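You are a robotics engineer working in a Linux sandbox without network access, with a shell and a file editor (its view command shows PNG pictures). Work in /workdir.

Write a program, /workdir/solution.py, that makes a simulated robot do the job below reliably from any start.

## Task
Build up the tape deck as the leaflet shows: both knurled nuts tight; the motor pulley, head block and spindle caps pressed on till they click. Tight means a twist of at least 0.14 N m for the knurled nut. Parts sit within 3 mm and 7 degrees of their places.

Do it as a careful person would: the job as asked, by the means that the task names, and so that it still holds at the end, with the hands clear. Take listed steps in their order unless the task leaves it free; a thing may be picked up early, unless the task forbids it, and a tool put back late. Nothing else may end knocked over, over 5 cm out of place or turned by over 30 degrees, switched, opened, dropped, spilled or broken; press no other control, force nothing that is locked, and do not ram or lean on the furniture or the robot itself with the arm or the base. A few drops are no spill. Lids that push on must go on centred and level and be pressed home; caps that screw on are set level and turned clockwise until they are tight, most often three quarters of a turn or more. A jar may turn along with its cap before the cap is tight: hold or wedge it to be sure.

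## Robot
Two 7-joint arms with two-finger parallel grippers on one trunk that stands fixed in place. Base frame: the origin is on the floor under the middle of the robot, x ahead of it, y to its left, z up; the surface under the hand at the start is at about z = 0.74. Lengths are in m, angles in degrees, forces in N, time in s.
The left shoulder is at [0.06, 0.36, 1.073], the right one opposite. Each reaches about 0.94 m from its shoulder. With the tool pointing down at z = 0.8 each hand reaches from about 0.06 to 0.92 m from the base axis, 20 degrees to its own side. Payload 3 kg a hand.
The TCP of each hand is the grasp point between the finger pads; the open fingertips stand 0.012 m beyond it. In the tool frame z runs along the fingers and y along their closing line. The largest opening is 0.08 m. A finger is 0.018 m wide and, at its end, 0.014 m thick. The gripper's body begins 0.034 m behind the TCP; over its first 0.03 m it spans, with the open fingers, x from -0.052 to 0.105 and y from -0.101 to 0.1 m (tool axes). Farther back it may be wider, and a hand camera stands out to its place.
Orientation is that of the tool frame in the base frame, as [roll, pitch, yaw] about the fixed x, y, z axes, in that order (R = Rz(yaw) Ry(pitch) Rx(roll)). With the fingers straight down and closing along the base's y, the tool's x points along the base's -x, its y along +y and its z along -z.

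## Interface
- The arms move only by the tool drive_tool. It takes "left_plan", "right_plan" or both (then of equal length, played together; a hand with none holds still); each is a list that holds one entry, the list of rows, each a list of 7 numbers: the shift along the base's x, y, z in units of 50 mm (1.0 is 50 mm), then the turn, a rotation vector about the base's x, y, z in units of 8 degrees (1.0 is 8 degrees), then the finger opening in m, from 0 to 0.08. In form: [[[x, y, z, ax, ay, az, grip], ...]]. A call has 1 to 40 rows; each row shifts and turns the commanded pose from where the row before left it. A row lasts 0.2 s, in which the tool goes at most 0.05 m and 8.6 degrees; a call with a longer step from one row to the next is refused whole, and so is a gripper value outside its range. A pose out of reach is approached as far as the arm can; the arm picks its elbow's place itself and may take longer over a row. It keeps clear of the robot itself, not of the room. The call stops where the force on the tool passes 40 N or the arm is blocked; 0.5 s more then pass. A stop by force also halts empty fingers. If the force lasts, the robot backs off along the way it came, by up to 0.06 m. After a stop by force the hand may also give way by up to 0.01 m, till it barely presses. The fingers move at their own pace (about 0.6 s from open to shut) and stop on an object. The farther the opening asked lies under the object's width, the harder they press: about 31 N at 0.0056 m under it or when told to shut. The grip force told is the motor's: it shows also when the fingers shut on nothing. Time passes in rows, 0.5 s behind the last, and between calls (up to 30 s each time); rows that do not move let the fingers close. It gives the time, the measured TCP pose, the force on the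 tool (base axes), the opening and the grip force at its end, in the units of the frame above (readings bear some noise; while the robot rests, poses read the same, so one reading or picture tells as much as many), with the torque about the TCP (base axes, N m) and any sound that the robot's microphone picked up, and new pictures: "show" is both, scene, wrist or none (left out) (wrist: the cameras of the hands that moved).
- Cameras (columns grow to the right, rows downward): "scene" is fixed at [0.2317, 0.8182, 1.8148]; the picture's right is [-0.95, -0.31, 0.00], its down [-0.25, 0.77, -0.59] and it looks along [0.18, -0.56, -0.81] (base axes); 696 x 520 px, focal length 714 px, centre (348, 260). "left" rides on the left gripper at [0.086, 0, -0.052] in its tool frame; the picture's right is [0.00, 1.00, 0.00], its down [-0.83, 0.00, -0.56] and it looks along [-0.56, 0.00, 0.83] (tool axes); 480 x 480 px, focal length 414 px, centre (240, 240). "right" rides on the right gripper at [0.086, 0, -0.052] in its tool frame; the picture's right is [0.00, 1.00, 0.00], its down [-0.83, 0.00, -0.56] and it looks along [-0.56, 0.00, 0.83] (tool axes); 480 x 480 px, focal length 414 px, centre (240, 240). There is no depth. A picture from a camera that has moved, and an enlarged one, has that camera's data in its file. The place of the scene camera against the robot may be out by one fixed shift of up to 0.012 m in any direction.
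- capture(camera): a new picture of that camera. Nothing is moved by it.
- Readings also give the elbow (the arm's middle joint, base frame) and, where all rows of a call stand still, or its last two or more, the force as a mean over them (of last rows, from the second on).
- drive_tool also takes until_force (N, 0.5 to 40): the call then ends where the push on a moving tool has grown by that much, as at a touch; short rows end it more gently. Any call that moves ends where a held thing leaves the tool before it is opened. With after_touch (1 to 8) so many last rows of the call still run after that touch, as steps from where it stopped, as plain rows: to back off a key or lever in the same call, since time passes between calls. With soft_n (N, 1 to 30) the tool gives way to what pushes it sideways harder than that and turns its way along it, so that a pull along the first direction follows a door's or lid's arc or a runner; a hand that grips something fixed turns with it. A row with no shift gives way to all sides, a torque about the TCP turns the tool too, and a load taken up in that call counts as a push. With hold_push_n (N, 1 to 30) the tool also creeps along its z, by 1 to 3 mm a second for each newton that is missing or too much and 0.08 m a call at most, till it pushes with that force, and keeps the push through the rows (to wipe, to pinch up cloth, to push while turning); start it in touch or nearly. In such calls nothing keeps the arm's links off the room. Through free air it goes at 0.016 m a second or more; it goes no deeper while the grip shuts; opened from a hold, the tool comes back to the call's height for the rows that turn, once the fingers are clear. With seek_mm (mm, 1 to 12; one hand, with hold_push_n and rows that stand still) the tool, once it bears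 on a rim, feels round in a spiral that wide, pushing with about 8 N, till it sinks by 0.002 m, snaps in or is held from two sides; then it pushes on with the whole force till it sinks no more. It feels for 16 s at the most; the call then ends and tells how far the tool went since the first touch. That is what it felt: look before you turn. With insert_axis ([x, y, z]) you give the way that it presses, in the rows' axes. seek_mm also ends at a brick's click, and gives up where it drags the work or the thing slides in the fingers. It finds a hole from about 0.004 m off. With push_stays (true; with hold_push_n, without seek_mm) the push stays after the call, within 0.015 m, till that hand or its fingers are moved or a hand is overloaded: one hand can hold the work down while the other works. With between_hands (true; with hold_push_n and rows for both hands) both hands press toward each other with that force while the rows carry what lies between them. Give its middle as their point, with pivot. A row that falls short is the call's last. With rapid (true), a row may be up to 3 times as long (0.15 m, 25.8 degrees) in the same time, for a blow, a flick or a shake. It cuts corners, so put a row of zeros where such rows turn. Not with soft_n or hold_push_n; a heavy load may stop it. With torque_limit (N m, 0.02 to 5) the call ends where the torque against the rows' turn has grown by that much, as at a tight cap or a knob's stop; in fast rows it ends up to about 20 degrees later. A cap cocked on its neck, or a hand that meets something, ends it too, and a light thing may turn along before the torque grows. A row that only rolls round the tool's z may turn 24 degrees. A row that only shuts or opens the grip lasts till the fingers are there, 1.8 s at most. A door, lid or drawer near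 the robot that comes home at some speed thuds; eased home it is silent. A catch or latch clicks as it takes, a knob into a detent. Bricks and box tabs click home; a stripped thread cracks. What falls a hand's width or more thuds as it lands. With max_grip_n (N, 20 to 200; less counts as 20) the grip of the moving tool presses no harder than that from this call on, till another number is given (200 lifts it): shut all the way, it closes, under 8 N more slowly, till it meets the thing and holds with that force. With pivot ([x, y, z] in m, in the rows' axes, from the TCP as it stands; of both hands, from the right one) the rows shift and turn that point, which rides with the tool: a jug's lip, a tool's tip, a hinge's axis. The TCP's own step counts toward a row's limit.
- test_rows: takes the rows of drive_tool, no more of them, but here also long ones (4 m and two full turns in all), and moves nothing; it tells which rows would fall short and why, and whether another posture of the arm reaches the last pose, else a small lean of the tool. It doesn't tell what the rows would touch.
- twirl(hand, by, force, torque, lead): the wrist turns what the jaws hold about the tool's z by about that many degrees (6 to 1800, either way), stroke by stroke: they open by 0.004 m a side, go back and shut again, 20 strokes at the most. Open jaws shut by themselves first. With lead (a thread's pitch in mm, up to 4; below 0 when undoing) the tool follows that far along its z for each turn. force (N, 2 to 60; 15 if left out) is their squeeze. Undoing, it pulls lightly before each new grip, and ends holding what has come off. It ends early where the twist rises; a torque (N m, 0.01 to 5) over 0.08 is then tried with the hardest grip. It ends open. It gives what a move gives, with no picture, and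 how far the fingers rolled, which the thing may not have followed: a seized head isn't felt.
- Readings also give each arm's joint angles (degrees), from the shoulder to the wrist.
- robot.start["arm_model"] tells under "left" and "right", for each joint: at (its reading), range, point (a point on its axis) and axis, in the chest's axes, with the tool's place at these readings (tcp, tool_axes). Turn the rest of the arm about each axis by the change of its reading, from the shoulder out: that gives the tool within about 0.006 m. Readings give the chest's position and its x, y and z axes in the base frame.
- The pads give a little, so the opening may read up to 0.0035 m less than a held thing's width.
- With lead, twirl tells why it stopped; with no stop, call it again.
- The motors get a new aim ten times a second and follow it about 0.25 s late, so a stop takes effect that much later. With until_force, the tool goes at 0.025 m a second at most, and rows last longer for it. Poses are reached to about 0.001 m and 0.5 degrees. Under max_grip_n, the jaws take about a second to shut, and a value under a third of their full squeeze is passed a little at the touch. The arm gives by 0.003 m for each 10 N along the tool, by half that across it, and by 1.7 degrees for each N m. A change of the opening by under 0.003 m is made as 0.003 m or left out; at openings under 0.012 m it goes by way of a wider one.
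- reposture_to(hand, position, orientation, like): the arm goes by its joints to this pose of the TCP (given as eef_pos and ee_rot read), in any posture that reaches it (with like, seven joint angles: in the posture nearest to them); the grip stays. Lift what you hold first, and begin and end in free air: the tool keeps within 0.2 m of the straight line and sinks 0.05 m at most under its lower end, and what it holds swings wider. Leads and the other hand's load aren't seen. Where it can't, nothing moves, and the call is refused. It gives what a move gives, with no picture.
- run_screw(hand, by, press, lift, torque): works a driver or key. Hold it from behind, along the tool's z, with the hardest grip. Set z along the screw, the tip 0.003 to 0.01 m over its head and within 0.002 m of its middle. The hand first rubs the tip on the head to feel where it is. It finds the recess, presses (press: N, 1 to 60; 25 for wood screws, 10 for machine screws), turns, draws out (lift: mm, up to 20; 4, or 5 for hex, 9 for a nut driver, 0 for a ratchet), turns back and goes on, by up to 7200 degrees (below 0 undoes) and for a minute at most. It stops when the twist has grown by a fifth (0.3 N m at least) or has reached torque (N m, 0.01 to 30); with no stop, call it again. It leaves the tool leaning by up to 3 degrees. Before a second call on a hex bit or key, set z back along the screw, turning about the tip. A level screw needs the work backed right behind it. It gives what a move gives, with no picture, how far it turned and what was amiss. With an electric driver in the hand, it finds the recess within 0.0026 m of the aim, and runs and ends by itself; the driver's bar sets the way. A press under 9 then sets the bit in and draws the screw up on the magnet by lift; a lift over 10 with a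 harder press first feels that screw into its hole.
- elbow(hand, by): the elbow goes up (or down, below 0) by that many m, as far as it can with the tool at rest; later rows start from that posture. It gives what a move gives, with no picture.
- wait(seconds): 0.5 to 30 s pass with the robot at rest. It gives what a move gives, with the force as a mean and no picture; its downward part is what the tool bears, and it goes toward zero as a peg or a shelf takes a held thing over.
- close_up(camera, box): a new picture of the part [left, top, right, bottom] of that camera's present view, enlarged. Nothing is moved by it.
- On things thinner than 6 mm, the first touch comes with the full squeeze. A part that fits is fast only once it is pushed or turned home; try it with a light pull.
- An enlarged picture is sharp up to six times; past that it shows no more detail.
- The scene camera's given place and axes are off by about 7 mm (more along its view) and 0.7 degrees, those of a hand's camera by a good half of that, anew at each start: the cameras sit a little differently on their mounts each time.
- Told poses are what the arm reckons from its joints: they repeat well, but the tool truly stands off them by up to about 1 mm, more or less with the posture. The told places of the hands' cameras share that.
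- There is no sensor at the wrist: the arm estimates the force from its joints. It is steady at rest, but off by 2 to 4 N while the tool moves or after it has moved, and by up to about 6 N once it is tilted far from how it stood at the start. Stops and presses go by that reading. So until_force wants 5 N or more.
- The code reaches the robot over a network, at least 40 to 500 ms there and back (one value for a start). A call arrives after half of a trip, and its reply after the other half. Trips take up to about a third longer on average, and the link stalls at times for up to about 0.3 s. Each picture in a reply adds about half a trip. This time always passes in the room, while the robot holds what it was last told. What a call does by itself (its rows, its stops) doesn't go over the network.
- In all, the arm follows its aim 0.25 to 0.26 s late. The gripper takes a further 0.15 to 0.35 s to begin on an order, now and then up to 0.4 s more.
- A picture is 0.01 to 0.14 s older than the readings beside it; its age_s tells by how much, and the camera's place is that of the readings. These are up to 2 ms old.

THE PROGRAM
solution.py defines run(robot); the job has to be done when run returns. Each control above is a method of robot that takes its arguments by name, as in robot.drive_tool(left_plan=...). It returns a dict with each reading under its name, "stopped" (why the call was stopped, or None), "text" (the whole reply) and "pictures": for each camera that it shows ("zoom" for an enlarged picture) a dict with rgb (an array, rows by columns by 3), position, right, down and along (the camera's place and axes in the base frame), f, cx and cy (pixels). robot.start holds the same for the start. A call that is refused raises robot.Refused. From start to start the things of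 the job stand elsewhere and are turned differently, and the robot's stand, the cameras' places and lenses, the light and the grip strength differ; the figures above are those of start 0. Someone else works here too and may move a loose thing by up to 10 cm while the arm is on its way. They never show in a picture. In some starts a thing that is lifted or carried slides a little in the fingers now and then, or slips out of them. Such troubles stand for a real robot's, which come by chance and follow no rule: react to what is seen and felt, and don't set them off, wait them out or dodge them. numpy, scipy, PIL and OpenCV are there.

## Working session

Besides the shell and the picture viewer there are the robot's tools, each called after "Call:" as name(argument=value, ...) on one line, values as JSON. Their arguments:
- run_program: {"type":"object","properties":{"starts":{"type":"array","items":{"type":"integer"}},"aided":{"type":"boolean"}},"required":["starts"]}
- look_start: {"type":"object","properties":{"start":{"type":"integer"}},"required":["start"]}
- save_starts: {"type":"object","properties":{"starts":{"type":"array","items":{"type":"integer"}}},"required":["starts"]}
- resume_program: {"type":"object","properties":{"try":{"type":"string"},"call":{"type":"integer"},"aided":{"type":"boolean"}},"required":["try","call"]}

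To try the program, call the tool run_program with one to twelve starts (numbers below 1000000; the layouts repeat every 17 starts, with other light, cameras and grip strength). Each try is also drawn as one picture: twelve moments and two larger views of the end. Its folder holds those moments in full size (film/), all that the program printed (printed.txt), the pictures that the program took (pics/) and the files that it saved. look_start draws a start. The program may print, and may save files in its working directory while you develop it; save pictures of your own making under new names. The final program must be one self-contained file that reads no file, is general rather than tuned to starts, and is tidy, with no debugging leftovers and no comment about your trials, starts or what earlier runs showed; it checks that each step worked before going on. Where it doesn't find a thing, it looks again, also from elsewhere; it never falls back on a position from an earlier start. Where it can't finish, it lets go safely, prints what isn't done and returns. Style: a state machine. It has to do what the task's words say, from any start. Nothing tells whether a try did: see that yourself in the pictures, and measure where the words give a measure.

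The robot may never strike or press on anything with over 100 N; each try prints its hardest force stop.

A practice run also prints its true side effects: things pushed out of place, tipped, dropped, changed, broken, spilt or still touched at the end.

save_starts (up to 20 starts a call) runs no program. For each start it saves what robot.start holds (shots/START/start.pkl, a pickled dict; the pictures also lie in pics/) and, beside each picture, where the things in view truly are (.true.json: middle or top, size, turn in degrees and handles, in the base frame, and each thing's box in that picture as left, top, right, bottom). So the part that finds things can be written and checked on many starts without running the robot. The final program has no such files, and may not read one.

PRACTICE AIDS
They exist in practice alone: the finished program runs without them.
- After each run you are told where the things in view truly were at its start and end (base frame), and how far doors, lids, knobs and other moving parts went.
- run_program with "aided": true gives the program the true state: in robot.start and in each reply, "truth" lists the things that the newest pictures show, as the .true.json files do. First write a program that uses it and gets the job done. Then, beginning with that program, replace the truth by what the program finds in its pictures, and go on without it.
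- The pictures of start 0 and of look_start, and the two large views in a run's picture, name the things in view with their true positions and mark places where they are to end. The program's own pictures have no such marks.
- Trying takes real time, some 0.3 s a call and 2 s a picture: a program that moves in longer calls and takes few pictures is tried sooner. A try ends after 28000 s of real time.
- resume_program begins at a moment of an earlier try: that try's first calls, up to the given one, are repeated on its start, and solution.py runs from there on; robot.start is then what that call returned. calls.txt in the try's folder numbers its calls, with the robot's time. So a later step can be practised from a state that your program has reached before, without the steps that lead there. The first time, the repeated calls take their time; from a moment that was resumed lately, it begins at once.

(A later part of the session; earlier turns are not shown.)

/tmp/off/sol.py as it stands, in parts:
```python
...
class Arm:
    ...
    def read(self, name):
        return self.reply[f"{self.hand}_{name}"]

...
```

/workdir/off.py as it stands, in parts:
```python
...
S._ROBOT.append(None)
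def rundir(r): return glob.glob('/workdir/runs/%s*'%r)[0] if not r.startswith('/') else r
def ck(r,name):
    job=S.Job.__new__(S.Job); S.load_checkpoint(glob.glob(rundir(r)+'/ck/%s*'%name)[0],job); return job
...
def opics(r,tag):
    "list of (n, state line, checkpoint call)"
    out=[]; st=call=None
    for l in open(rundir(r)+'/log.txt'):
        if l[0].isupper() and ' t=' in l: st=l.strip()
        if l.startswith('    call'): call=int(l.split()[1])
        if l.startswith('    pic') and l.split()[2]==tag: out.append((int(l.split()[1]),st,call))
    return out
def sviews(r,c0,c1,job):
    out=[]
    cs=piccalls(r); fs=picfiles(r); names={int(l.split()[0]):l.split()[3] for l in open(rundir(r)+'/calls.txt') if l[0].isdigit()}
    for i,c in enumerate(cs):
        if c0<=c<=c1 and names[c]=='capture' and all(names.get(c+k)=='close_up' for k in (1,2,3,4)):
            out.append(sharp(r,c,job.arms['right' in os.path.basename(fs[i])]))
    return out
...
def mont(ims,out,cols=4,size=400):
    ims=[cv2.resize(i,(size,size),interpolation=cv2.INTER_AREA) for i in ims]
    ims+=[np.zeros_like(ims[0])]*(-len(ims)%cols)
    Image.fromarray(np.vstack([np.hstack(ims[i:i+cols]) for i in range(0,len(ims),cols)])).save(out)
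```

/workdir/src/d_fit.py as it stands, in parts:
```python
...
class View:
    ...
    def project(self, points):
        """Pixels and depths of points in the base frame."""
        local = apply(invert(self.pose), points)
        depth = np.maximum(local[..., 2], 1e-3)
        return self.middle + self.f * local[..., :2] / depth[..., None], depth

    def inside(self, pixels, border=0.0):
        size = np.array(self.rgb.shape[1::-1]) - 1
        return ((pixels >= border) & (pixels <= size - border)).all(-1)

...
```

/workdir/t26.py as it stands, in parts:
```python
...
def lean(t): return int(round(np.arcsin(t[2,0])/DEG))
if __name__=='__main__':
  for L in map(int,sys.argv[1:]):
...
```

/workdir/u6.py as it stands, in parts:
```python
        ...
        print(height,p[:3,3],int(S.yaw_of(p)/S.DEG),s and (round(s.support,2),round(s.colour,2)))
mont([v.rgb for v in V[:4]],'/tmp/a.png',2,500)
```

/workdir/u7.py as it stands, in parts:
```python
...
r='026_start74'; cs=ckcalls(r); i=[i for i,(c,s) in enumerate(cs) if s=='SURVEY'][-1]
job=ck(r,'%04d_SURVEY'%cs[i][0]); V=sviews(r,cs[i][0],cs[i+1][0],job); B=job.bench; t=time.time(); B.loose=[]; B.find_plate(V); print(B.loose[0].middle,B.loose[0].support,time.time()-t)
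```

Call:
run_program(starts=[74,78,70,73,77,83,84,69], aided=true)

```text
start 74: the program ran to its end; ended at 1034 s after 914 calls; force stops 0; side effects: none; picture: runs/027_start74/film.png
truly, at the start (base frame, m): tape deck middle [0.511, 0.041, 0.785], turned -97.0 degrees; brass flywheel middle [0.41, -0.148, 0.773], turned -179.0 degrees; idler wheel middle [0.474, -0.262, 0.76], turned 22.0 degrees; reel table middle [0.384, -0.299, 0.763], turned 111.0 degrees; guide roller middle [0.628, -0.197, 0.759], turned 35.0 degrees; reel table middle [0.564, -0.152, 0.763], turned -117.0 degrees; guide roller middle [0.473, -0.203, 0.759], turned -172.0 degrees; head plate middle [0.476, 0.327, 0.775], turned 0.0 degrees; pinch roller middle [0.564, 0.23, 0.759], turned -122.0 degrees; motor pulley middle [0.508, -0.314, 0.748], turned -91.0 degrees; spindle cap middle [0.626, -0.145, 0.758], turned 98.0 degrees; spindle cap middle [0.608, -0.294, 0.758], turned 12.0 degrees; head block middle [0.616, 0.262, 0.76], turned -64.0 degrees; knurled nut middle [0.486, 0.223, 0.757], turned 21.0 degrees; knurled nut middle [0.433, 0.222, 0.757], turned -155.0 degrees; deck parts board middle [0.476, 0.292, 0.751], turned -90.0 degrees
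truly, at the end (base frame, m): tape deck middle [0.511, 0.041, 0.785], turned -97.0 degrees; brass flywheel middle [0.469, 0.024, 0.801], turned 154.0 degrees; idler wheel middle [0.515, 0.019, 0.79], turned 84.0 degrees; reel table middle [0.384, -0.299, 0.763], turned 111.0 degrees; guide roller middle [0.628, -0.197, 0.759], turned 35.0 degrees; reel table middle [0.564, -0.152, 0.763], turned -117.0 degrees; guide roller middle [0.473, -0.203, 0.759], turned -172.0 degrees; head plate middle [0.41, 0.099, 0.794], turned -49.0 degrees; pinch roller middle [0.564, 0.23, 0.759], turned -122.0 degrees; motor pulley middle [0.541, 0.016, 0.791], turned 156.0 degrees; spindle cap middle [0.626, -0.145, 0.758], turned 98.0 degrees; spindle cap middle [0.608, -0.294, 0.758], turned 12.0 degrees; head block middle [0.616, 0.262, 0.76], turned -64.0 degrees; knurled nut middle [0.486, 0.223, 0.757], turned 21.0 degrees; knurled nut middle [0.433, 0.222, 0.757], turned -155.0 degrees; putty tin middle [0.57, -0.475, 0.757], turned -100.0 degrees
fit: dropped on purpose
fit: dropped on purpose
choose: no head plate is in sight
choose: no head plate is in sight
choose: no head plate is in sight
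choose: no head plate is in sight
choose: no head plate is in sight
choose: no head plate is in sight
Not done: guide roller, guide roller, reel table, reel table, spindle cap, spindle cap

start 78: the program ran to its end; ended at 881 s after 824 calls; force stops 0; side effects: none; picture: runs/027_start78/film.png
truly, at the start (base frame, m): tape deck middle [0.45, -0.013, 0.785], turned 35.0 degrees; brass flywheel middle [0.324, -0.211, 0.773], turned -119.0 degrees; idler wheel middle [0.278, -0.296, 0.757], turned -173.0 degrees; reel table middle [0.42, -0.228, 0.763], turned -90.0 degrees; guide roller middle [0.381, -0.292, 0.759], turned -148.0 degrees; reel table middle [0.396, -0.361, 0.762], turned -53.0 degrees; guide roller middle [0.515, -0.243, 0.759], turned -179.0 degrees; head plate middle [0.44, 0.265, 0.775], turned 0.0 degrees; pinch roller middle [0.385, 0.207, 0.759], turned -10.0 degrees; motor pulley middle [0.559, -0.158, 0.748], turned 128.0 degrees; spindle cap middle [0.303, -0.398, 0.747], turned 80.0 degrees; spindle cap middle [0.608, -0.35, 0.747], turned 82.0 degrees; head block middle [0.575, 0.23, 0.76], turned 64.0 degrees; knurled nut middle [0.435, 0.202, 0.757], turned -134.0 degrees; knurled nut middle [0.389, 0.167, 0.757], turned -169.0 degrees; deck parts board middle [0.44, 0.23, 0.751], turned -90.0 degrees
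truly, at the end (base frame, m): tape deck middle [0.45, -0.013, 0.785], turned 35.0 degrees; brass flywheel middle [0.491, -0.033, 0.801], turned -44.0 degrees; idler wheel middle [0.464, 0.005, 0.79], turned 130.0 degrees; reel table middle [0.42, -0.228, 0.763], turned -90.0 degrees; guide roller middle [0.381, -0.292, 0.759], turned -148.0 degrees; reel table middle [0.396, -0.361, 0.762], turned -53.0 degrees; guide roller middle [0.515, -0.243, 0.759], turned -179.0 degrees; head plate middle [0.453, 0.197, 0.776], turned 12.0 degrees; pinch roller middle [0.385, 0.207, 0.759], turned -10.0 degrees; motor pulley middle [0.449, 0.026, 0.791], turned 172.0 degrees; spindle cap middle [0.303, -0.398, 0.747], turned 80.0 degrees; spindle cap middle [0.608, -0.35, 0.747], turned 82.0 degrees; head block middle [0.575, 0.23, 0.76], turned 64.0 degrees; knurled nut middle [0.389, 0.167, 0.757], turned -169.0 degrees; putty tin middle [0.52, -0.525, 0.757], turned -100.0 degrees
set_down: the left arm finds no way
fit: dropped on purpose
choose: no head plate is in sight
choose: no head plate is in sight
choose: no head plate is in sight
choose: no head plate is in sight
choose: no head plate is in sight
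choose: no head plate is in sight
Not done: guide roller, guide roller, reel table, reel table, spindle cap, spindle cap

start 70: the program ran to its end; ended at 1381 s after 893 calls; force stops 0; side effects: none; picture: runs/027_start70/film.png
truly, at the start (base frame, m): tape deck middle [0.563, 0.129, 0.785], turned 94.0 degrees; brass flywheel middle [0.489, -0.057, 0.773], turned -29.0 degrees; idler wheel middle [0.519, -0.129, 0.76], turned 98.0 degrees; reel table middle [0.62, -0.078, 0.763], turned -90.0 degrees; guide roller middle [0.617, -0.183, 0.759], turned -157.0 degrees; reel table middle [0.714, -0.114, 0.763], turned 4.0 degrees; guide roller middle [0.727, -0.201, 0.759], turned -4.0 degrees; head plate middle [0.64, 0.415, 0.775], turned 0.0 degrees; pinch roller middle [0.516, 0.357, 0.759], turned -48.0 degrees; motor pulley middle [0.75, -0.054, 0.758], turned 14.0 degrees; spindle cap middle [0.653, -0.193, 0.758], turned -135.0 degrees; spindle cap middle [0.544, -0.203, 0.758], turned 39.0 degrees; head block middle [0.693, 0.302, 0.76], turned 78.0 degrees; knurled nut middle [0.828, 0.424, 0.747], turned -146.0 degrees; knurled nut middle [0.456, 0.309, 0.747], turned -152.0 degrees; wheel board middle [0.64, -0.12, 0.748], turned -90.0 degrees
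truly, at the end (base frame, m): tape deck middle [0.563, 0.129, 0.785], turned 94.0 degrees; brass flywheel middle [0.601, 0.154, 0.801], turned 84.0 degrees; idler wheel middle [0.555, 0.151, 0.79], turned 121.0 degrees; reel table middle [0.62, -0.078, 0.763], turned -90.0 degrees; guide roller middle [0.617, -0.183, 0.759], turned -157.0 degrees; reel table middle [0.714, -0.114, 0.763], turned 4.0 degrees; guide roller middle [0.727, -0.201, 0.759], turned -4.0 degrees; head plate middle [0.625, 0.256, 0.789], turned 132.0 degrees; pinch roller middle [0.516, 0.357, 0.759], turned -48.0 degrees; motor pulley middle [0.529, 0.149, 0.791], turned -28.0 degrees; spindle cap middle [0.653, -0.193, 0.758], turned -135.0 degrees; spindle cap middle [0.544, -0.203, 0.758], turned 39.0 degrees; head block middle [0.696, 0.305, 0.76], turned 81.0 degrees; knurled nut middle [0.456, 0.309, 0.747], turned -152.0 degrees
fit: dropped on purpose
fit: dropped on purpose
choose: no head plate is in sight
choose: no head plate is in sight
choose: no head plate is in sight
choose: no head plate is in sight
choose: no head plate is in sight
choose: no head plate is in sight
Not done: guide roller, guide roller, reel table, reel table, spindle cap, spindle cap

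start 73: the program ran to its end; ended at 1482 s after 1151 calls; force stops 0; side effects: none; picture: runs/027_start73/film.png
truly, at the start (base frame, m): tape deck middle [0.575, 0.081, 0.785], turned 153.0 degrees; brass flywheel middle [0.438, -0.115, 0.773], turned 4.0 degrees; idler wheel middle [0.441, -0.176, 0.76], turned -95.0 degrees; reel table middle [0.526, -0.129, 0.763], turned -108.0 degrees; guide roller middle [0.548, -0.198, 0.759], turned -76.0 degrees; reel table middle [0.564, -0.251, 0.763], turned -85.0 degrees; guide roller middle [0.728, -0.103, 0.759], turned 3.0 degrees; head plate middle [0.565, 0.381, 0.775], turned 0.0 degrees; pinch roller middle [0.579, 0.328, 0.759], turned 155.0 degrees; motor pulley middle [0.685, -0.181, 0.758], turned 76.0 degrees; spindle cap middle [0.616, -0.181, 0.758], turned 131.0 degrees; spindle cap middle [0.579, -0.197, 0.758], turned 77.0 degrees; head block middle [0.708, 0.371, 0.76], turned 177.0 degrees; knurled nut middle [0.495, 0.264, 0.757], turned 119.0 degrees; knurled nut middle [0.691, 0.291, 0.757], turned -67.0 degrees; wheel board middle [0.59, -0.17, 0.748], turned -90.0 degrees
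truly, at the end (base frame, m): tape deck middle [0.575, 0.081, 0.785], turned 153.0 degrees; brass flywheel middle [0.574, 0.126, 0.801], turned -33.0 degrees; idler wheel middle [0.553, 0.086, 0.79], turned -17.0 degrees; reel table middle [0.526, -0.129, 0.763], turned -108.0 degrees; guide roller middle [0.548, -0.198, 0.759], turned -76.0 degrees; reel table middle [0.564, -0.251, 0.763], turned -85.0 degrees; guide roller middle [0.728, -0.103, 0.759], turned 3.0 degrees; head plate middle [0.603, 0.191, 0.765], turned -27.0 degrees; pinch roller middle [0.579, 0.328, 0.759], turned 155.0 degrees; motor pulley middle [0.541, 0.062, 0.791], turned -117.0 degrees; spindle cap middle [0.616, -0.181, 0.758], turned 131.0 degrees; spindle cap middle [0.579, -0.197, 0.758], turned 77.0 degrees; head block middle [0.708, 0.371, 0.76], turned 177.0 degrees; knurled nut middle [0.494, 0.264, 0.757], turned 119.0 degrees; knurled nut middle [0.691, 0.291, 0.757], turned -67.0 degrees
fit: dropped on purpose
fit: dropped on purpose
fit: dropped on purpose
fit: dropped on purpose
choose: no head plate is in sight
fit: the part has slipped out of the fingers
set_down: the part has slipped out of the fingers
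choose: no head plate is in sight
choose: no head plate is in sight
choose: no head plate is in sight
Not done: guide roller, guide roller, reel table, reel table, spindle cap, spindle cap

start 77: the program ran to its end; ended at 1092 s after 1031 calls; force stops 0; side effects: none; picture: runs/027_start77/film.png
truly, at the start (base frame, m): tape deck middle [0.61, 0.18, 0.785], turned -90.0 degrees; brass flywheel middle [0.437, -0.046, 0.773], turned -143.0 degrees; idler wheel middle [0.45, -0.146, 0.76], turned -68.0 degrees; reel table middle [0.572, -0.153, 0.763], turned -175.0 degrees; guide roller middle [0.732, -0.081, 0.759], turned -63.0 degrees; reel table middle [0.685, 0.006, 0.763], turned -115.0 degrees; guide roller middle [0.605, -0.082, 0.759], turned -137.0 degrees; head plate middle [0.59, 0.465, 0.775], turned 0.0 degrees; pinch roller middle [0.65, 0.534, 0.75], turned 4.0 degrees; motor pulley middle [0.511, -0.06, 0.758], turned 139.0 degrees; spindle cap middle [0.793, -0.146, 0.747], turned -71.0 degrees; spindle cap middle [0.508, -0.124, 0.758], turned 32.0 degrees; head block middle [0.52, 0.323, 0.751], turned 3.0 degrees; knurled nut middle [0.439, 0.381, 0.757], turned -87.0 degrees; knurled nut middle [0.525, 0.416, 0.757], turned 126.0 degrees; deck parts board middle [0.59, 0.43, 0.751], turned -90.0 degrees
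truly, at the end (base frame, m): tape deck middle [0.61, 0.18, 0.785], turned -90.0 degrees; brass flywheel middle [0.57, 0.158, 0.801], turned -103.0 degrees; idler wheel middle [0.616, 0.158, 0.79], turned -27.0 degrees; reel table middle [0.572, -0.153, 0.763], turned -175.0 degrees; guide roller middle [0.732, -0.081, 0.759], turned -63.0 degrees; reel table middle [0.685, 0.006, 0.763], turned -115.0 degrees; guide roller middle [0.605, -0.082, 0.759], turned -137.0 degrees; head plate middle [0.558, 0.302, 0.799], turned -49.0 degrees; pinch roller middle [0.65, 0.534, 0.75], turned 4.0 degrees; motor pulley middle [0.642, 0.158, 0.791], turned 41.0 degrees; spindle cap middle [0.793, -0.146, 0.747], turned -71.0 degrees; spindle cap middle [0.508, -0.124, 0.758], turned 32.0 degrees; head block middle [0.52, 0.323, 0.751], turned 3.0 degrees; knurled nut middle [0.439, 0.381, 0.757], turned -87.0 degrees; knurled nut middle [0.525, 0.417, 0.757], turned 125.0 degrees
fit: dropped on purpose
fit: dropped on purpose
fit: dropped on purpose
choose: no head plate is in sight
choose: no head plate is in sight
choose: no head plate is in sight
choose: no head plate is in sight
choose: no head plate is in sight
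choose: no head plate is in sight
Not done: guide roller, guide roller, reel table, reel table, spindle cap, spindle cap

start 83: the program ran to its end; ended at 871 s after 612 calls; force stops 0; side effects: none; picture: runs/027_start83/film.png
truly, at the start (base frame, m): tape deck middle [0.589, 0.05, 0.785], turned 9.0 degrees; brass flywheel middle [0.493, -0.141, 0.773], turned 28.0 degrees; idler wheel middle [0.485, -0.212, 0.76], turned -75.0 degrees; reel table middle [0.573, -0.182, 0.763], turned -89.0 degrees; guide roller middle [0.728, -0.139, 0.759], turned 111.0 degrees; reel table middle [0.645, -0.155, 0.763], turned 88.0 degrees; guide roller middle [0.459, -0.308, 0.759], turned 14.0 degrees; head plate middle [0.597, 0.312, 0.775], turned 2.0 degrees; pinch roller middle [0.709, 0.177, 0.75], turned -2.0 degrees; motor pulley middle [0.628, -0.275, 0.758], turned -106.0 degrees; spindle cap middle [0.549, -0.269, 0.758], turned -89.0 degrees; spindle cap middle [0.546, -0.306, 0.758], turned -66.0 degrees; head block middle [0.632, 0.194, 0.76], turned -112.0 degrees; knurled nut middle [0.579, 0.193, 0.757], turned -63.0 degrees; knurled nut middle [0.466, 0.253, 0.757], turned -161.0 degrees; deck parts board middle [0.598, 0.277, 0.751], turned -88.0 degrees
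truly, at the end (base frame, m): tape deck middle [0.589, 0.05, 0.785], turned 9.0 degrees; brass flywheel middle [0.617, 0.014, 0.801], turned 108.0 degrees; idler wheel middle [0.609, 0.06, 0.79], turned -96.0 degrees; reel table middle [0.573, -0.182, 0.763], turned -89.0 degrees; guide roller middle [0.728, -0.139, 0.759], turned 111.0 degrees; reel table middle [0.645, -0.155, 0.763], turned 88.0 degrees; guide roller middle [0.459, -0.308, 0.759], turned 14.0 degrees; head plate middle [0.591, 0.172, 0.747], turned 7.0 degrees; motor pulley middle [0.605, 0.085, 0.791], turned -171.0 degrees; spindle cap middle [0.549, -0.269, 0.758], turned -89.0 degrees; spindle cap middle [0.546, -0.306, 0.758], turned -66.0 degrees; head block middle [0.627, 0.213, 0.76], turned -101.0 degrees; knurled nut middle [0.579, 0.193, 0.757], turned -63.0 degrees; knurled nut middle [0.466, 0.253, 0.757], turned -161.0 degrees
fit: dropped on purpose
fit: dropped on purpose
pick: the fingers did not shut on the part as meant
pick: the fingers did not shut on the part as meant
pick: the fingers did not shut on the part as meant
pick: the fingers did not shut on the part as meant
pick: the fingers did not shut on the part as meant
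pick: the fingers did not shut on the part as meant
Not done: guide roller, guide roller, reel table, reel table, spindle cap, spindle cap

start 84: the program ran to its end; ended at 1289 s after 1153 calls; force stops 0; side effects: none; picture: runs/027_start84/film.png
truly, at the start (base frame, m): tape deck middle [0.466, -0.032, 0.785], turned -91.0 degrees; brass flywheel middle [0.3, -0.228, 0.773], turned -120.0 degrees; idler wheel middle [0.323, -0.362, 0.758], turned -154.0 degrees; reel table middle [0.463, -0.258, 0.763], turned 175.0 degrees; guide roller middle [0.559, -0.293, 0.759], turned 98.0 degrees; reel table middle [0.4, -0.361, 0.761], turned -177.0 degrees; guide roller middle [0.261, -0.301, 0.747], turned -99.0 degrees; head plate middle [0.43, 0.266, 0.775], turned 5.0 degrees; pinch roller middle [0.291, 0.218, 0.759], turned -79.0 degrees; motor pulley middle [0.56, -0.226, 0.758], turned 101.0 degrees; spindle cap middle [0.465, -0.348, 0.758], turned 19.0 degrees; spindle cap middle [0.637, -0.312, 0.747], turned -87.0 degrees; head block middle [0.47, 0.141, 0.758], turned -52.0 degrees; knurled nut middle [0.349, 0.204, 0.757], turned 125.0 degrees; knurled nut middle [0.56, 0.262, 0.757], turned -39.0 degrees; wheel board middle [0.44, -0.27, 0.748], turned -90.0 degrees
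truly, at the end (base frame, m): tape deck middle [0.466, -0.032, 0.785], turned -91.0 degrees; brass flywheel middle [0.426, -0.053, 0.801], turned -31.0 degrees; idler wheel middle [0.472, -0.054, 0.79], turned -151.0 degrees; reel table middle [0.463, -0.258, 0.763], turned 175.0 degrees; guide roller middle [0.559, -0.293, 0.759], turned 98.0 degrees; reel table middle [0.4, -0.361, 0.761], turned -177.0 degrees; guide roller middle [0.261, -0.301, 0.747], turned -99.0 degrees; head plate middle [0.436, 0.029, 0.81], turned -107.0 degrees; pinch roller middle [0.291, 0.218, 0.759], turned -79.0 degrees; motor pulley middle [0.498, -0.055, 0.791], turned 112.0 degrees; spindle cap middle [0.465, -0.348, 0.758], turned 19.0 degrees; spindle cap middle [0.637, -0.312, 0.747], turned -87.0 degrees; head block middle [0.47, 0.141, 0.758], turned -51.0 degrees; knurled nut middle [0.349, 0.204, 0.757], turned 125.0 degrees; knurled nut middle [0.56, 0.262, 0.757], turned -39.0 degrees; putty tin middle [0.52, -0.525, 0.757], turned -100.0 degrees
fit: dropped on purpose
fit: dropped on purpose
choose: no head plate is in sight
fit: dropped on purpose
choose: no head plate is in sight
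choose: no head plate is in sight
choose: no head plate is in sight
choose: no head plate is in sight
choose: no head plate is in sight
choose: no head plate is in sight
Not done: guide roller, guide roller, reel table, reel table, spindle cap, spindle cap

start 69: the program ran to its end; ended at 1285 s after 1008 calls; force stops 0; side effects: none; picture: runs/027_start69/film.png
truly, at the start (base frame, m): tape deck middle [0.48, 0.136, 0.785], turned 176.0 degrees; brass flywheel middle [0.351, -0.039, 0.773], turned 63.0 degrees; idler wheel middle [0.373, -0.133, 0.76], turned -140.0 degrees; reel table middle [0.475, -0.061, 0.763], turned -89.0 degrees; guide roller middle [0.63, -0.151, 0.759], turned 71.0 degrees; reel table middle [0.611, -0.034, 0.763], turned -172.0 degrees; guide roller middle [0.653, -0.204, 0.747], turned -171.0 degrees; head plate middle [0.49, 0.415, 0.775], turned 0.0 degrees; pinch roller middle [0.626, 0.347, 0.759], turned 70.0 degrees; motor pulley middle [0.457, -0.117, 0.758], turned 96.0 degrees; spindle cap middle [0.491, -0.134, 0.758], turned -94.0 degrees; spindle cap middle [0.538, -0.137, 0.758], turned -117.0 degrees; head block middle [0.643, 0.287, 0.758], turned -96.0 degrees; knurled nut middle [0.37, 0.321, 0.757], turned 75.0 degrees; knurled nut middle [0.322, 0.387, 0.749], turned -94.0 degrees; wheel board middle [0.495, -0.103, 0.748], turned -89.0 degrees
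truly, at the end (base frame, m): tape deck middle [0.48, 0.136, 0.785], turned 176.0 degrees; brass flywheel middle [0.461, 0.177, 0.801], turned 130.0 degrees; idler wheel middle [0.457, 0.131, 0.79], turned 127.0 degrees; reel table middle [0.475, -0.061, 0.763], turned -89.0 degrees; guide roller middle [0.63, -0.151, 0.759], turned 71.0 degrees; reel table middle [0.611, -0.034, 0.763], turned -172.0 degrees; guide roller middle [0.653, -0.204, 0.747], turned -171.0 degrees; head plate middle [0.489, 0.269, 0.781], turned 114.0 degrees; pinch roller middle [0.626, 0.347, 0.759], turned 70.0 degrees; motor pulley middle [0.456, 0.105, 0.791], turned -92.0 degrees; spindle cap middle [0.491, -0.134, 0.758], turned -94.0 degrees; spindle cap middle [0.538, -0.137, 0.758], turned -116.0 degrees; head block middle [0.643, 0.287, 0.758], turned -96.0 degrees; knurled nut middle [0.37, 0.321, 0.757], turned 75.0 degrees; knurled nut middle [0.322, 0.387, 0.749], turned -94.0 degrees
fit: dropped on purpose
pick: the head plate has moved
fit: dropped on purpose
fit: dropped on purpose
choose: no head plate is in sight
choose: no head plate is in sight
choose: no head plate is in sight
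choose: no head plate is in sight
choose: no head plate is in sight
choose: no head plate is in sight
Not done: guide roller, guide roller, reel table, reel table, spindle cap, spindle cap
```

```bash
cd /workdir; grep -h "DROP\|TRUTH" runs/027_start*/log.txt | cut -c1-250 | uniq | head -70; cat > u8.py <<'EOF'
from off import *
import re
def samples(batch):
    "survey samples after drops: run, c0, c1, kind, truth middle"
    out=[]
    for d in sorted(glob.glob('/workdir/runs/%s*'%batch)):
        r=os.path.basename(d); L=open(d+'/log.txt').read().splitlines(); dropped=False; c0=None; n=0
        for i,l in enumerate(L):
            if l.startswith('DROP') or 'slipped' in l: dropped=True; n=0
            if l.startswith('SURVEY'): c0=int(L[i+1].split()[1])
            if l.startswith('  TRUTH') and dropped:
                c1=next(int(x.split()[1]) for x in L[i:] if x.startswith('    call'))
                ts=[np.array(eval(m)) for m in re.findall(r'(\[[^\]]*\])\[',l)]; sz=[np.array(eval(m)) for m in re.findall(r'\](\[[^\]]*\])',l)]
                out.append(dict(r=r,c0=c0,c1=c1,kind=l.split('(')[0][8:].strip(),truth=ts,size=sz,n=n)); n+=1
    return out
if __name__=='__main__':
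    ims=[]
    for s in samples('027'):
        if s['n'] or not s['truth']: continue
        job=ck(s['r'],'%04d_SURVEY'%s['c0']); V=sviews(s['r'],s['c0'],s['c1'],job); t=s['truth'][0]
        V=[v for v in V if v.inside(v.project(t)[0],150)] or V
        v=min(V,key=lambda v:np.linalg.norm(v.eye-t)); px,dep=v.project(t); h=int(0.125*v.f/dep)
        im=cv2.getRectSubPix(v.rgb,(2*h,2*h),tuple(map(float,px))); im=cv2.resize(im,(330,330)); cv2.putText(im,'%s %d'%(s['r'][-2:],s['c0']),(5,20),0,0.6,(0,255,0),2); ims.append(im)
    mont(ims,'/tmp/a.png',5,330)
EOF
python u8.py
```

```text
  TRUTH motor pulley ((motor pulley (None[0.016, 0.016, 0.024])))
DROP head plate at [0.488 0.342 0.871] in deck [   5.05  -205.098  130.461]
  TRUTH head plate ((head plate (None[0.196, 0.044, 0.026])))
DROP head plate at [0.488 0.322 0.871] in deck [   4.714 -185.758  130.228]
  TRUTH head plate ((head plate (None[0.196, 0.044, 0.026])))
DROP head plate at [0.483 0.233 0.87 ] in deck [  4.265 -96.218 129.837]
  TRUTH head plate ((head plate (None[0.196, 0.044, 0.026])))
  TRUTH motor pulley ((motor pulley (None[0.016, 0.016, 0.024])))
DROP head plate at [0.613 0.148 0.871] in deck [ 13.951 -49.784 130.016]
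  TRUTH head plate ((head plate (None[0.196, 0.044, 0.026])))
DROP head plate at [0.616 0.19  0.87 ] in deck [ 55.437 -55.903 129.631]
  TRUTH head plate ((head plate (None[0.196, 0.044, 0.026])))
  TRUTH motor pulley ((motor pulley (None[0.016, 0.016, 0.024])))
DROP head plate at [0.606 0.136 0.87 ] in deck [ -1.847 -62.509 129.651]
  TRUTH head plate ((head plate (None[0.196, 0.044, 0.026])))
DROP head plate at [0.583 0.149 0.87 ] in deck [ 24.401 -63.099 129.367]
  TRUTH head plate ((head plate (None[0.196, 0.044, 0.026])))
DROP head plate at [0.579 0.263 0.871] in deck [  80.788 -163.145  130.35 ]
  TRUTH head plate ((head plate (None[0.196, 0.044, 0.026])))
DROP head plate at [0.592 0.195 0.871] in deck [  37.636 -108.372  129.829]
  TRUTH head plate ((head plate (None[0.196, 0.044, 0.026])))
  TRUTH motor pulley ((motor pulley (None[0.016, 0.016, 0.024])))
DROP head plate at [0.464 0.054 0.871] in deck [ -7.808 -48.064 130.053]
  TRUTH head plate ((head plate (None[0.196, 0.044, 0.026])))
DROP head plate at [0.431 0.08  0.871] in deck [-29.181 -84.286 130.002]
  TRUTH head plate ((head plate (None[0.196, 0.044, 0.026])))
  TRUTH motor pulley ((motor pulley (None[0.016, 0.016, 0.024])))
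DROP head plate at [0.58  0.343 0.871] in deck [-163.767  -29.833  130.033]
  TRUTH head plate ((head plate (None[0.196, 0.044, 0.026])))
DROP head plate at [0.581 0.377 0.87 ] in deck [-197.367  -28.85   129.945]
  TRUTH head plate ((head plate (None[0.196, 0.044, 0.026])))
DROP head plate at [0.57  0.255 0.871] in deck [-75.187 -39.584 130.764]
  TRUTH head plate ((head plate (None[0.196, 0.044, 0.026])))
  TRUTH motor pulley ((motor pulley (None[0.016, 0.016, 0.024])))
DROP head plate at [0.463 0.088 0.87 ] in deck [ 67.071  75.029 129.623]
  TRUTH head plate ((head plate (None[0.196, 0.044, 0.026])))
  TRUTH motor pulley ((motor pulley (None[0.016, 0.016, 0.024])))
DROP head plate at [0.599 0.177 0.871] in deck [ 31.077 124.785 130.207]
  TRUTH head plate ((head plate (None[0.196, 0.044, 0.026])))
DROP head plate at [0.595 0.021 0.87 ] in deck [  1.618 -28.802 129.728]
  TRUTH head plate ((head plate (None[0.196, 0.044, 0.026])))
  TRUTH motor pulley ((motor pulley (None[0.016, 0.016, 0.024])))
DROP head plate at [0.43  0.267 0.871] in deck [-298.131  -41.41   129.975]
  TRUTH head plate ((head plate (None[0.196, 0.044, 0.026])))
DROP head plate at [0.424 0.129 0.871] in deck [-160.057  -44.426  130.054]
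  TRUTH head plate ((head plate (None[0.196, 0.044, 0.026])))
DROP head plate at [ 0.418 -0.031  0.871] in deck [ -0.463 -46.932 129.822]
  TRUTH head plate ((head plate (None[0.196, 0.044, 0.026])))Traceback (most recent call last):
  File "/workdir/u8.py", line 24, in <module>
    mont(ims,'/tmp/a.png',5,330)
    ~~~~^^^^^^^^^^^^^^^^^^^^^^^^
  File "/workdir/off.py", line 59, in mont
    ims+=[np.zeros_like(ims[0])]*(-len(ims)%cols)
                        ~~~^^^
IndexError: list index out of range
```

View /tmp/a.png

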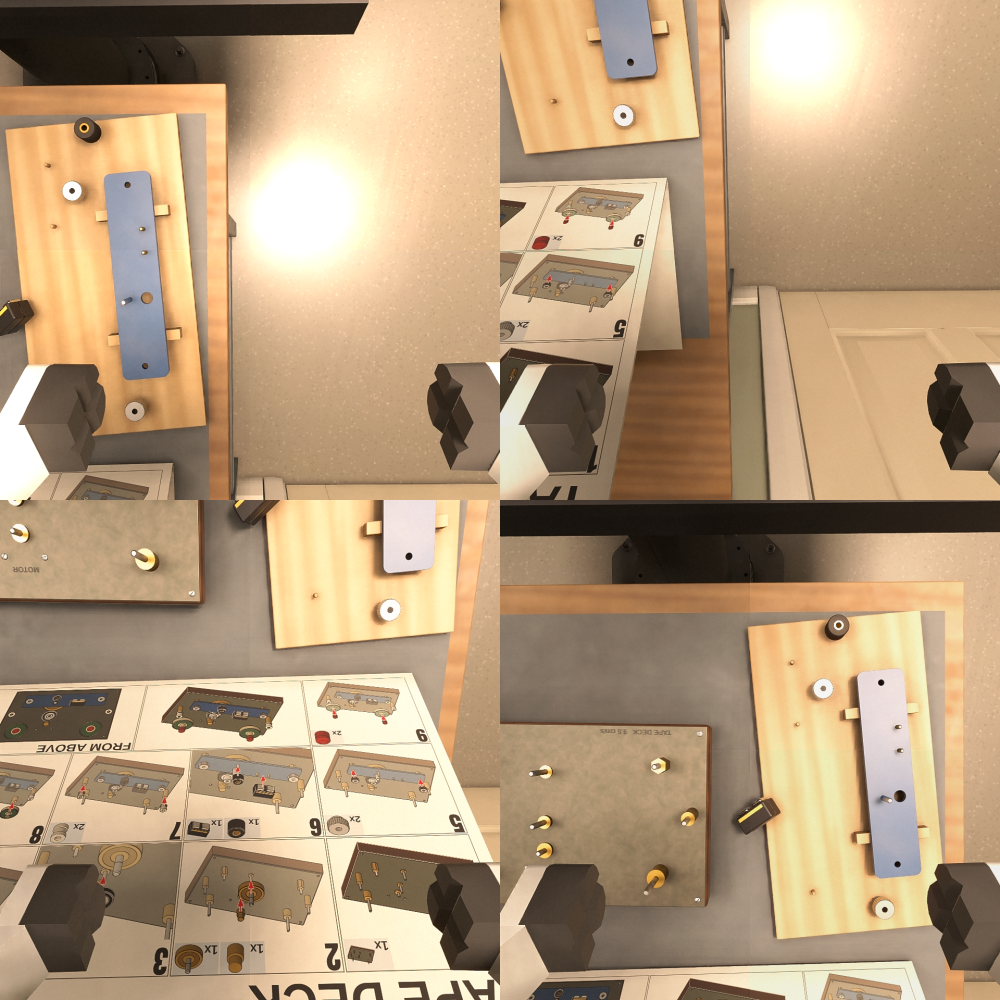

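```bash
cd /workdir && ls && wc -l src/*.py && cat e_drop.py && cat dropmode.txt && head -c 1200 shots/3/pics/000_scene.true.json
```

```text
__pycache__
a.txt
b.txt
build.py
data
dev.py
devhooks.py
dims.py
dropmode.txt
e1.py
e_drop.py
e_self.py
ed.py
ex.py
ex2.py
mkexp.py
mont.py
off.py
pics
pl.sh
resume.txt
runs
shots
sol_023.py
solution.py
src
start0
t1.py
t10.py
t11.py
t12.py
t13.py
t14.py
t15.py
t16.py
t17.py
t18.py
t19.py
t2.py
t20.py
t21.py
t22.py
t23.py
t24.py
t25.py
t26.py
t27.py
t28.py
t3.py
t4.py
t5.py
t6.py
t7.py
t8.py
t9.py
truths.py
u1.py
u10.py
u1b.py
u2.py
u3.py
u4.py
u5.py
u6.py
u7.py
u8.py
u9.py
v
   100 src/a_geom.py
   194 src/b_shape.py
   247 src/c_models.py
   207 src/d_fit.py
   293 src/e_search.py
    79 src/f_space.py
   387 src/g_arm.py
   249 src/h_bench.py
   241 src/i_plan.py
   376 src/j_job.py
  2373 total
[ctx4] batch 1 started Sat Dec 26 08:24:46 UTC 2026
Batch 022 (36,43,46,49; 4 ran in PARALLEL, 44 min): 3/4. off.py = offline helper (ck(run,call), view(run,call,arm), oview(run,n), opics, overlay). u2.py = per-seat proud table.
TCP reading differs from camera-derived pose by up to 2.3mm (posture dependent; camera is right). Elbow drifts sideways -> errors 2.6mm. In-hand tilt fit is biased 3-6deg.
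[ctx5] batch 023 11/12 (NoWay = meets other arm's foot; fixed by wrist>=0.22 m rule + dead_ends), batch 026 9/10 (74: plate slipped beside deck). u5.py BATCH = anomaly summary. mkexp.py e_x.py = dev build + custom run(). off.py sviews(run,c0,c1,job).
def run(robot):
    _ROBOT.append(_Counter(robot)); rng = np.random.default_rng(int(abs(robot.start["pictures"]["scene"]["position"][0]) * 1e6))
    job = Job(_ROBOT[0]); st = dict(drops={}, now=False, truth={})
    MODE = open('/workdir/dropmode.txt').read().strip()
    cap = robot.capture
    def capture(**k):
        r = cap(**k)
        for t in r.get("truth") or []:
            st['truth'].setdefault(str(t.get('name')), set()).add(str(t.get('middle')) + str(t.get('size')))
        return r
    _ROBOT[0].capture = lambda **k: (_N.__setitem__(1, _N[1] + 1), capture(**k))[1]
    survey, carry, move, leave = job.survey, job.carry, Arm.move, job.leave
    def my_survey():
        st['truth'].clear()
        try: return survey()
        finally: note("  TRUTH", job.seat.kind.name, [(k, sorted(v)) for k, v in st['truth'].items() if job.seat.kind.name in k])
    def my_carry(goal, space):
        want = (4 if job.seat.kind is PLATE else 0) if MODE == 'plate' else 1
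        st['now'] = (st['drops'].get(id(job.seat), 0) < want and goal[2, 3] > 0.8 and job.grasp.width > THIN
                     and np.linalg.norm((goal - job.bench.seat_pose(job.seat))[:2, 3]) < 0.06)
        st['goal'] = goal
        try: return carry(goal, space)
        finally: st['now'] = False
    def my_move(arm, poses):
        if st['now'] and arm.load is not None and len(poses) > 4:
            st['now'] = False; st['drops'][id(job.seat)] = st['drops'].get(id(job.seat), 0) + 1
            d = np.array([np.linalg.norm((p - job.bench.deck)[:2, 3]) for p in poses])
            w = np.where(d < 0.2, 3.0, 1.0) * np.r_[0, np.maximum(np.linalg.norm(np.diff([p[:3, 3] for p in poses], axis=0), axis=1), 0.004)]
            i = int(rng.choice(len(poses), p=w / w.sum())); i = max(i - 2, 0)
            plan = arm.plan((poses + [poses[-1]] * 4)[:i + 4][:40])
            for row in plan[f"{arm.hand}_plan"][0][min(i, 36):]: row[6] = min(arm.load + 0.012, 0.08)
            arm.grip, arm.load = min(arm.load + 0.012, 0.08), None
            arm.take_in(arm.robot.drive_tool(**plan)); arm.aim = arm.measured
            note("DROP", job.seat.kind.name, "at", arm.aim[:3, 3], "in deck", apply(invert(job.bench.deck), arm.aim[:3, 3]) * 1e3)
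            job.setbacks = PATIENCE - 6
            raise Surprise("dropped on purpose")
        return move(arm, poses)
    def my_leave():
        if not job.todo or job.reviewed or job.arm.load is not None: return leave()
        seat = job.seat; note("SKIP", seat.kind.name)
        gone = [seat] + [s for s in job.todo if (seat.kind is PLATE and s.kind in (NUT, PINCH, HEAD)) or (seat.kind is REEL and s.kind is CAP and (s.place == seat.place)[:2].all())]
        st.setdefault('skipped', []).extend(gone)
        job.todo = [s for s in job.todo if s not in gone]; job.begin_seat(); job.stale = False
        return State.CHOOSE if job.todo and MODE != 'plate' else leave()
    build = job.bench.build_up
    Bench.build_up = lambda self, seats, _b=Bench.build_up: _b(self, [s for s in seats if s not in st.get('skipped', [])])
    choose = job.choose
    job.choose = lambda: leave() if not job.todo or MODE == 'plate' and not any(s.kind is PLATE for s in job.todo) else choose()
    job.survey, job.carry, Arm.move, job.leave = my_survey, my_carry, my_move, my_leave
    global checkpoint
    ck0 = checkpoint
    def checkpoint(j, state):
        keep = {k: j.__dict__.pop(k) for k in ('survey', 'carry', 'leave', 'choose')}
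        try: ck0(j, state)
        finally: j.__dict__.update(keep)
    job.run()
plate
{"time_s": 0.0, "things": [{"name": "tape deck", "centre": [0.632, -0.015, 0.785], "size": [0.256, 0.172, 0.09], "yaw": -24.0, "tilt": 0, "foot_top_z": [0.74, 0.83], "box": [196, 185, 409, 378]}, {"name": "brass flywheel", "centre": [0.51, -0.247, 0.773], "size": [0.055, 0.055, 0.046], "yaw": 39.0, "tilt": 0, "foot_top_z": [0.75, 0.796], "box": [384, 412, 426, 455]}, {"name": "idler wheel", "centre": [0.539, -0.317, 0.76], "size": [0.034, 0.034, 0.02], "yaw": -92.0, "tilt": 0, "foot_top_z": [0.75, 0.77], "box": [447, 428, 474, 456]}, {"name": "reel table", "centre": [0.6, -0.198, 0.763], "size": [0.049, 0.049, 0.026], "yaw": -92.0, "tilt": 0, "foot_top_z": [0.75, 0.776], "box": [386, 341, 423, 378]}, {"name": "guide roller", "centre": [0.705, -0.17, 0.747], "size": [0.015, 0.015, 0.018], "yaw": 89.0, "tilt": 90, "foot_top_z": [0.74, 0.755], "box": [413, 282, 429, 297]}, {"name": "reel table", "centre": [0.717, -0.236, 0.763], "size": [0.049, 0.049, 0.026], "yaw": -92.0, "tilt": 0, "foot_top_z": [0.75, 0.776], "box": [448, 285, 484, 321]}, {"name": "guide roller", "centre": [0.765, -0.29, 0.759], "size": [0.015, 0.015, 0.018], "yaw": -83.0, "tilt": 0, "foot_top_z": [0.75, 0.768], "b
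```

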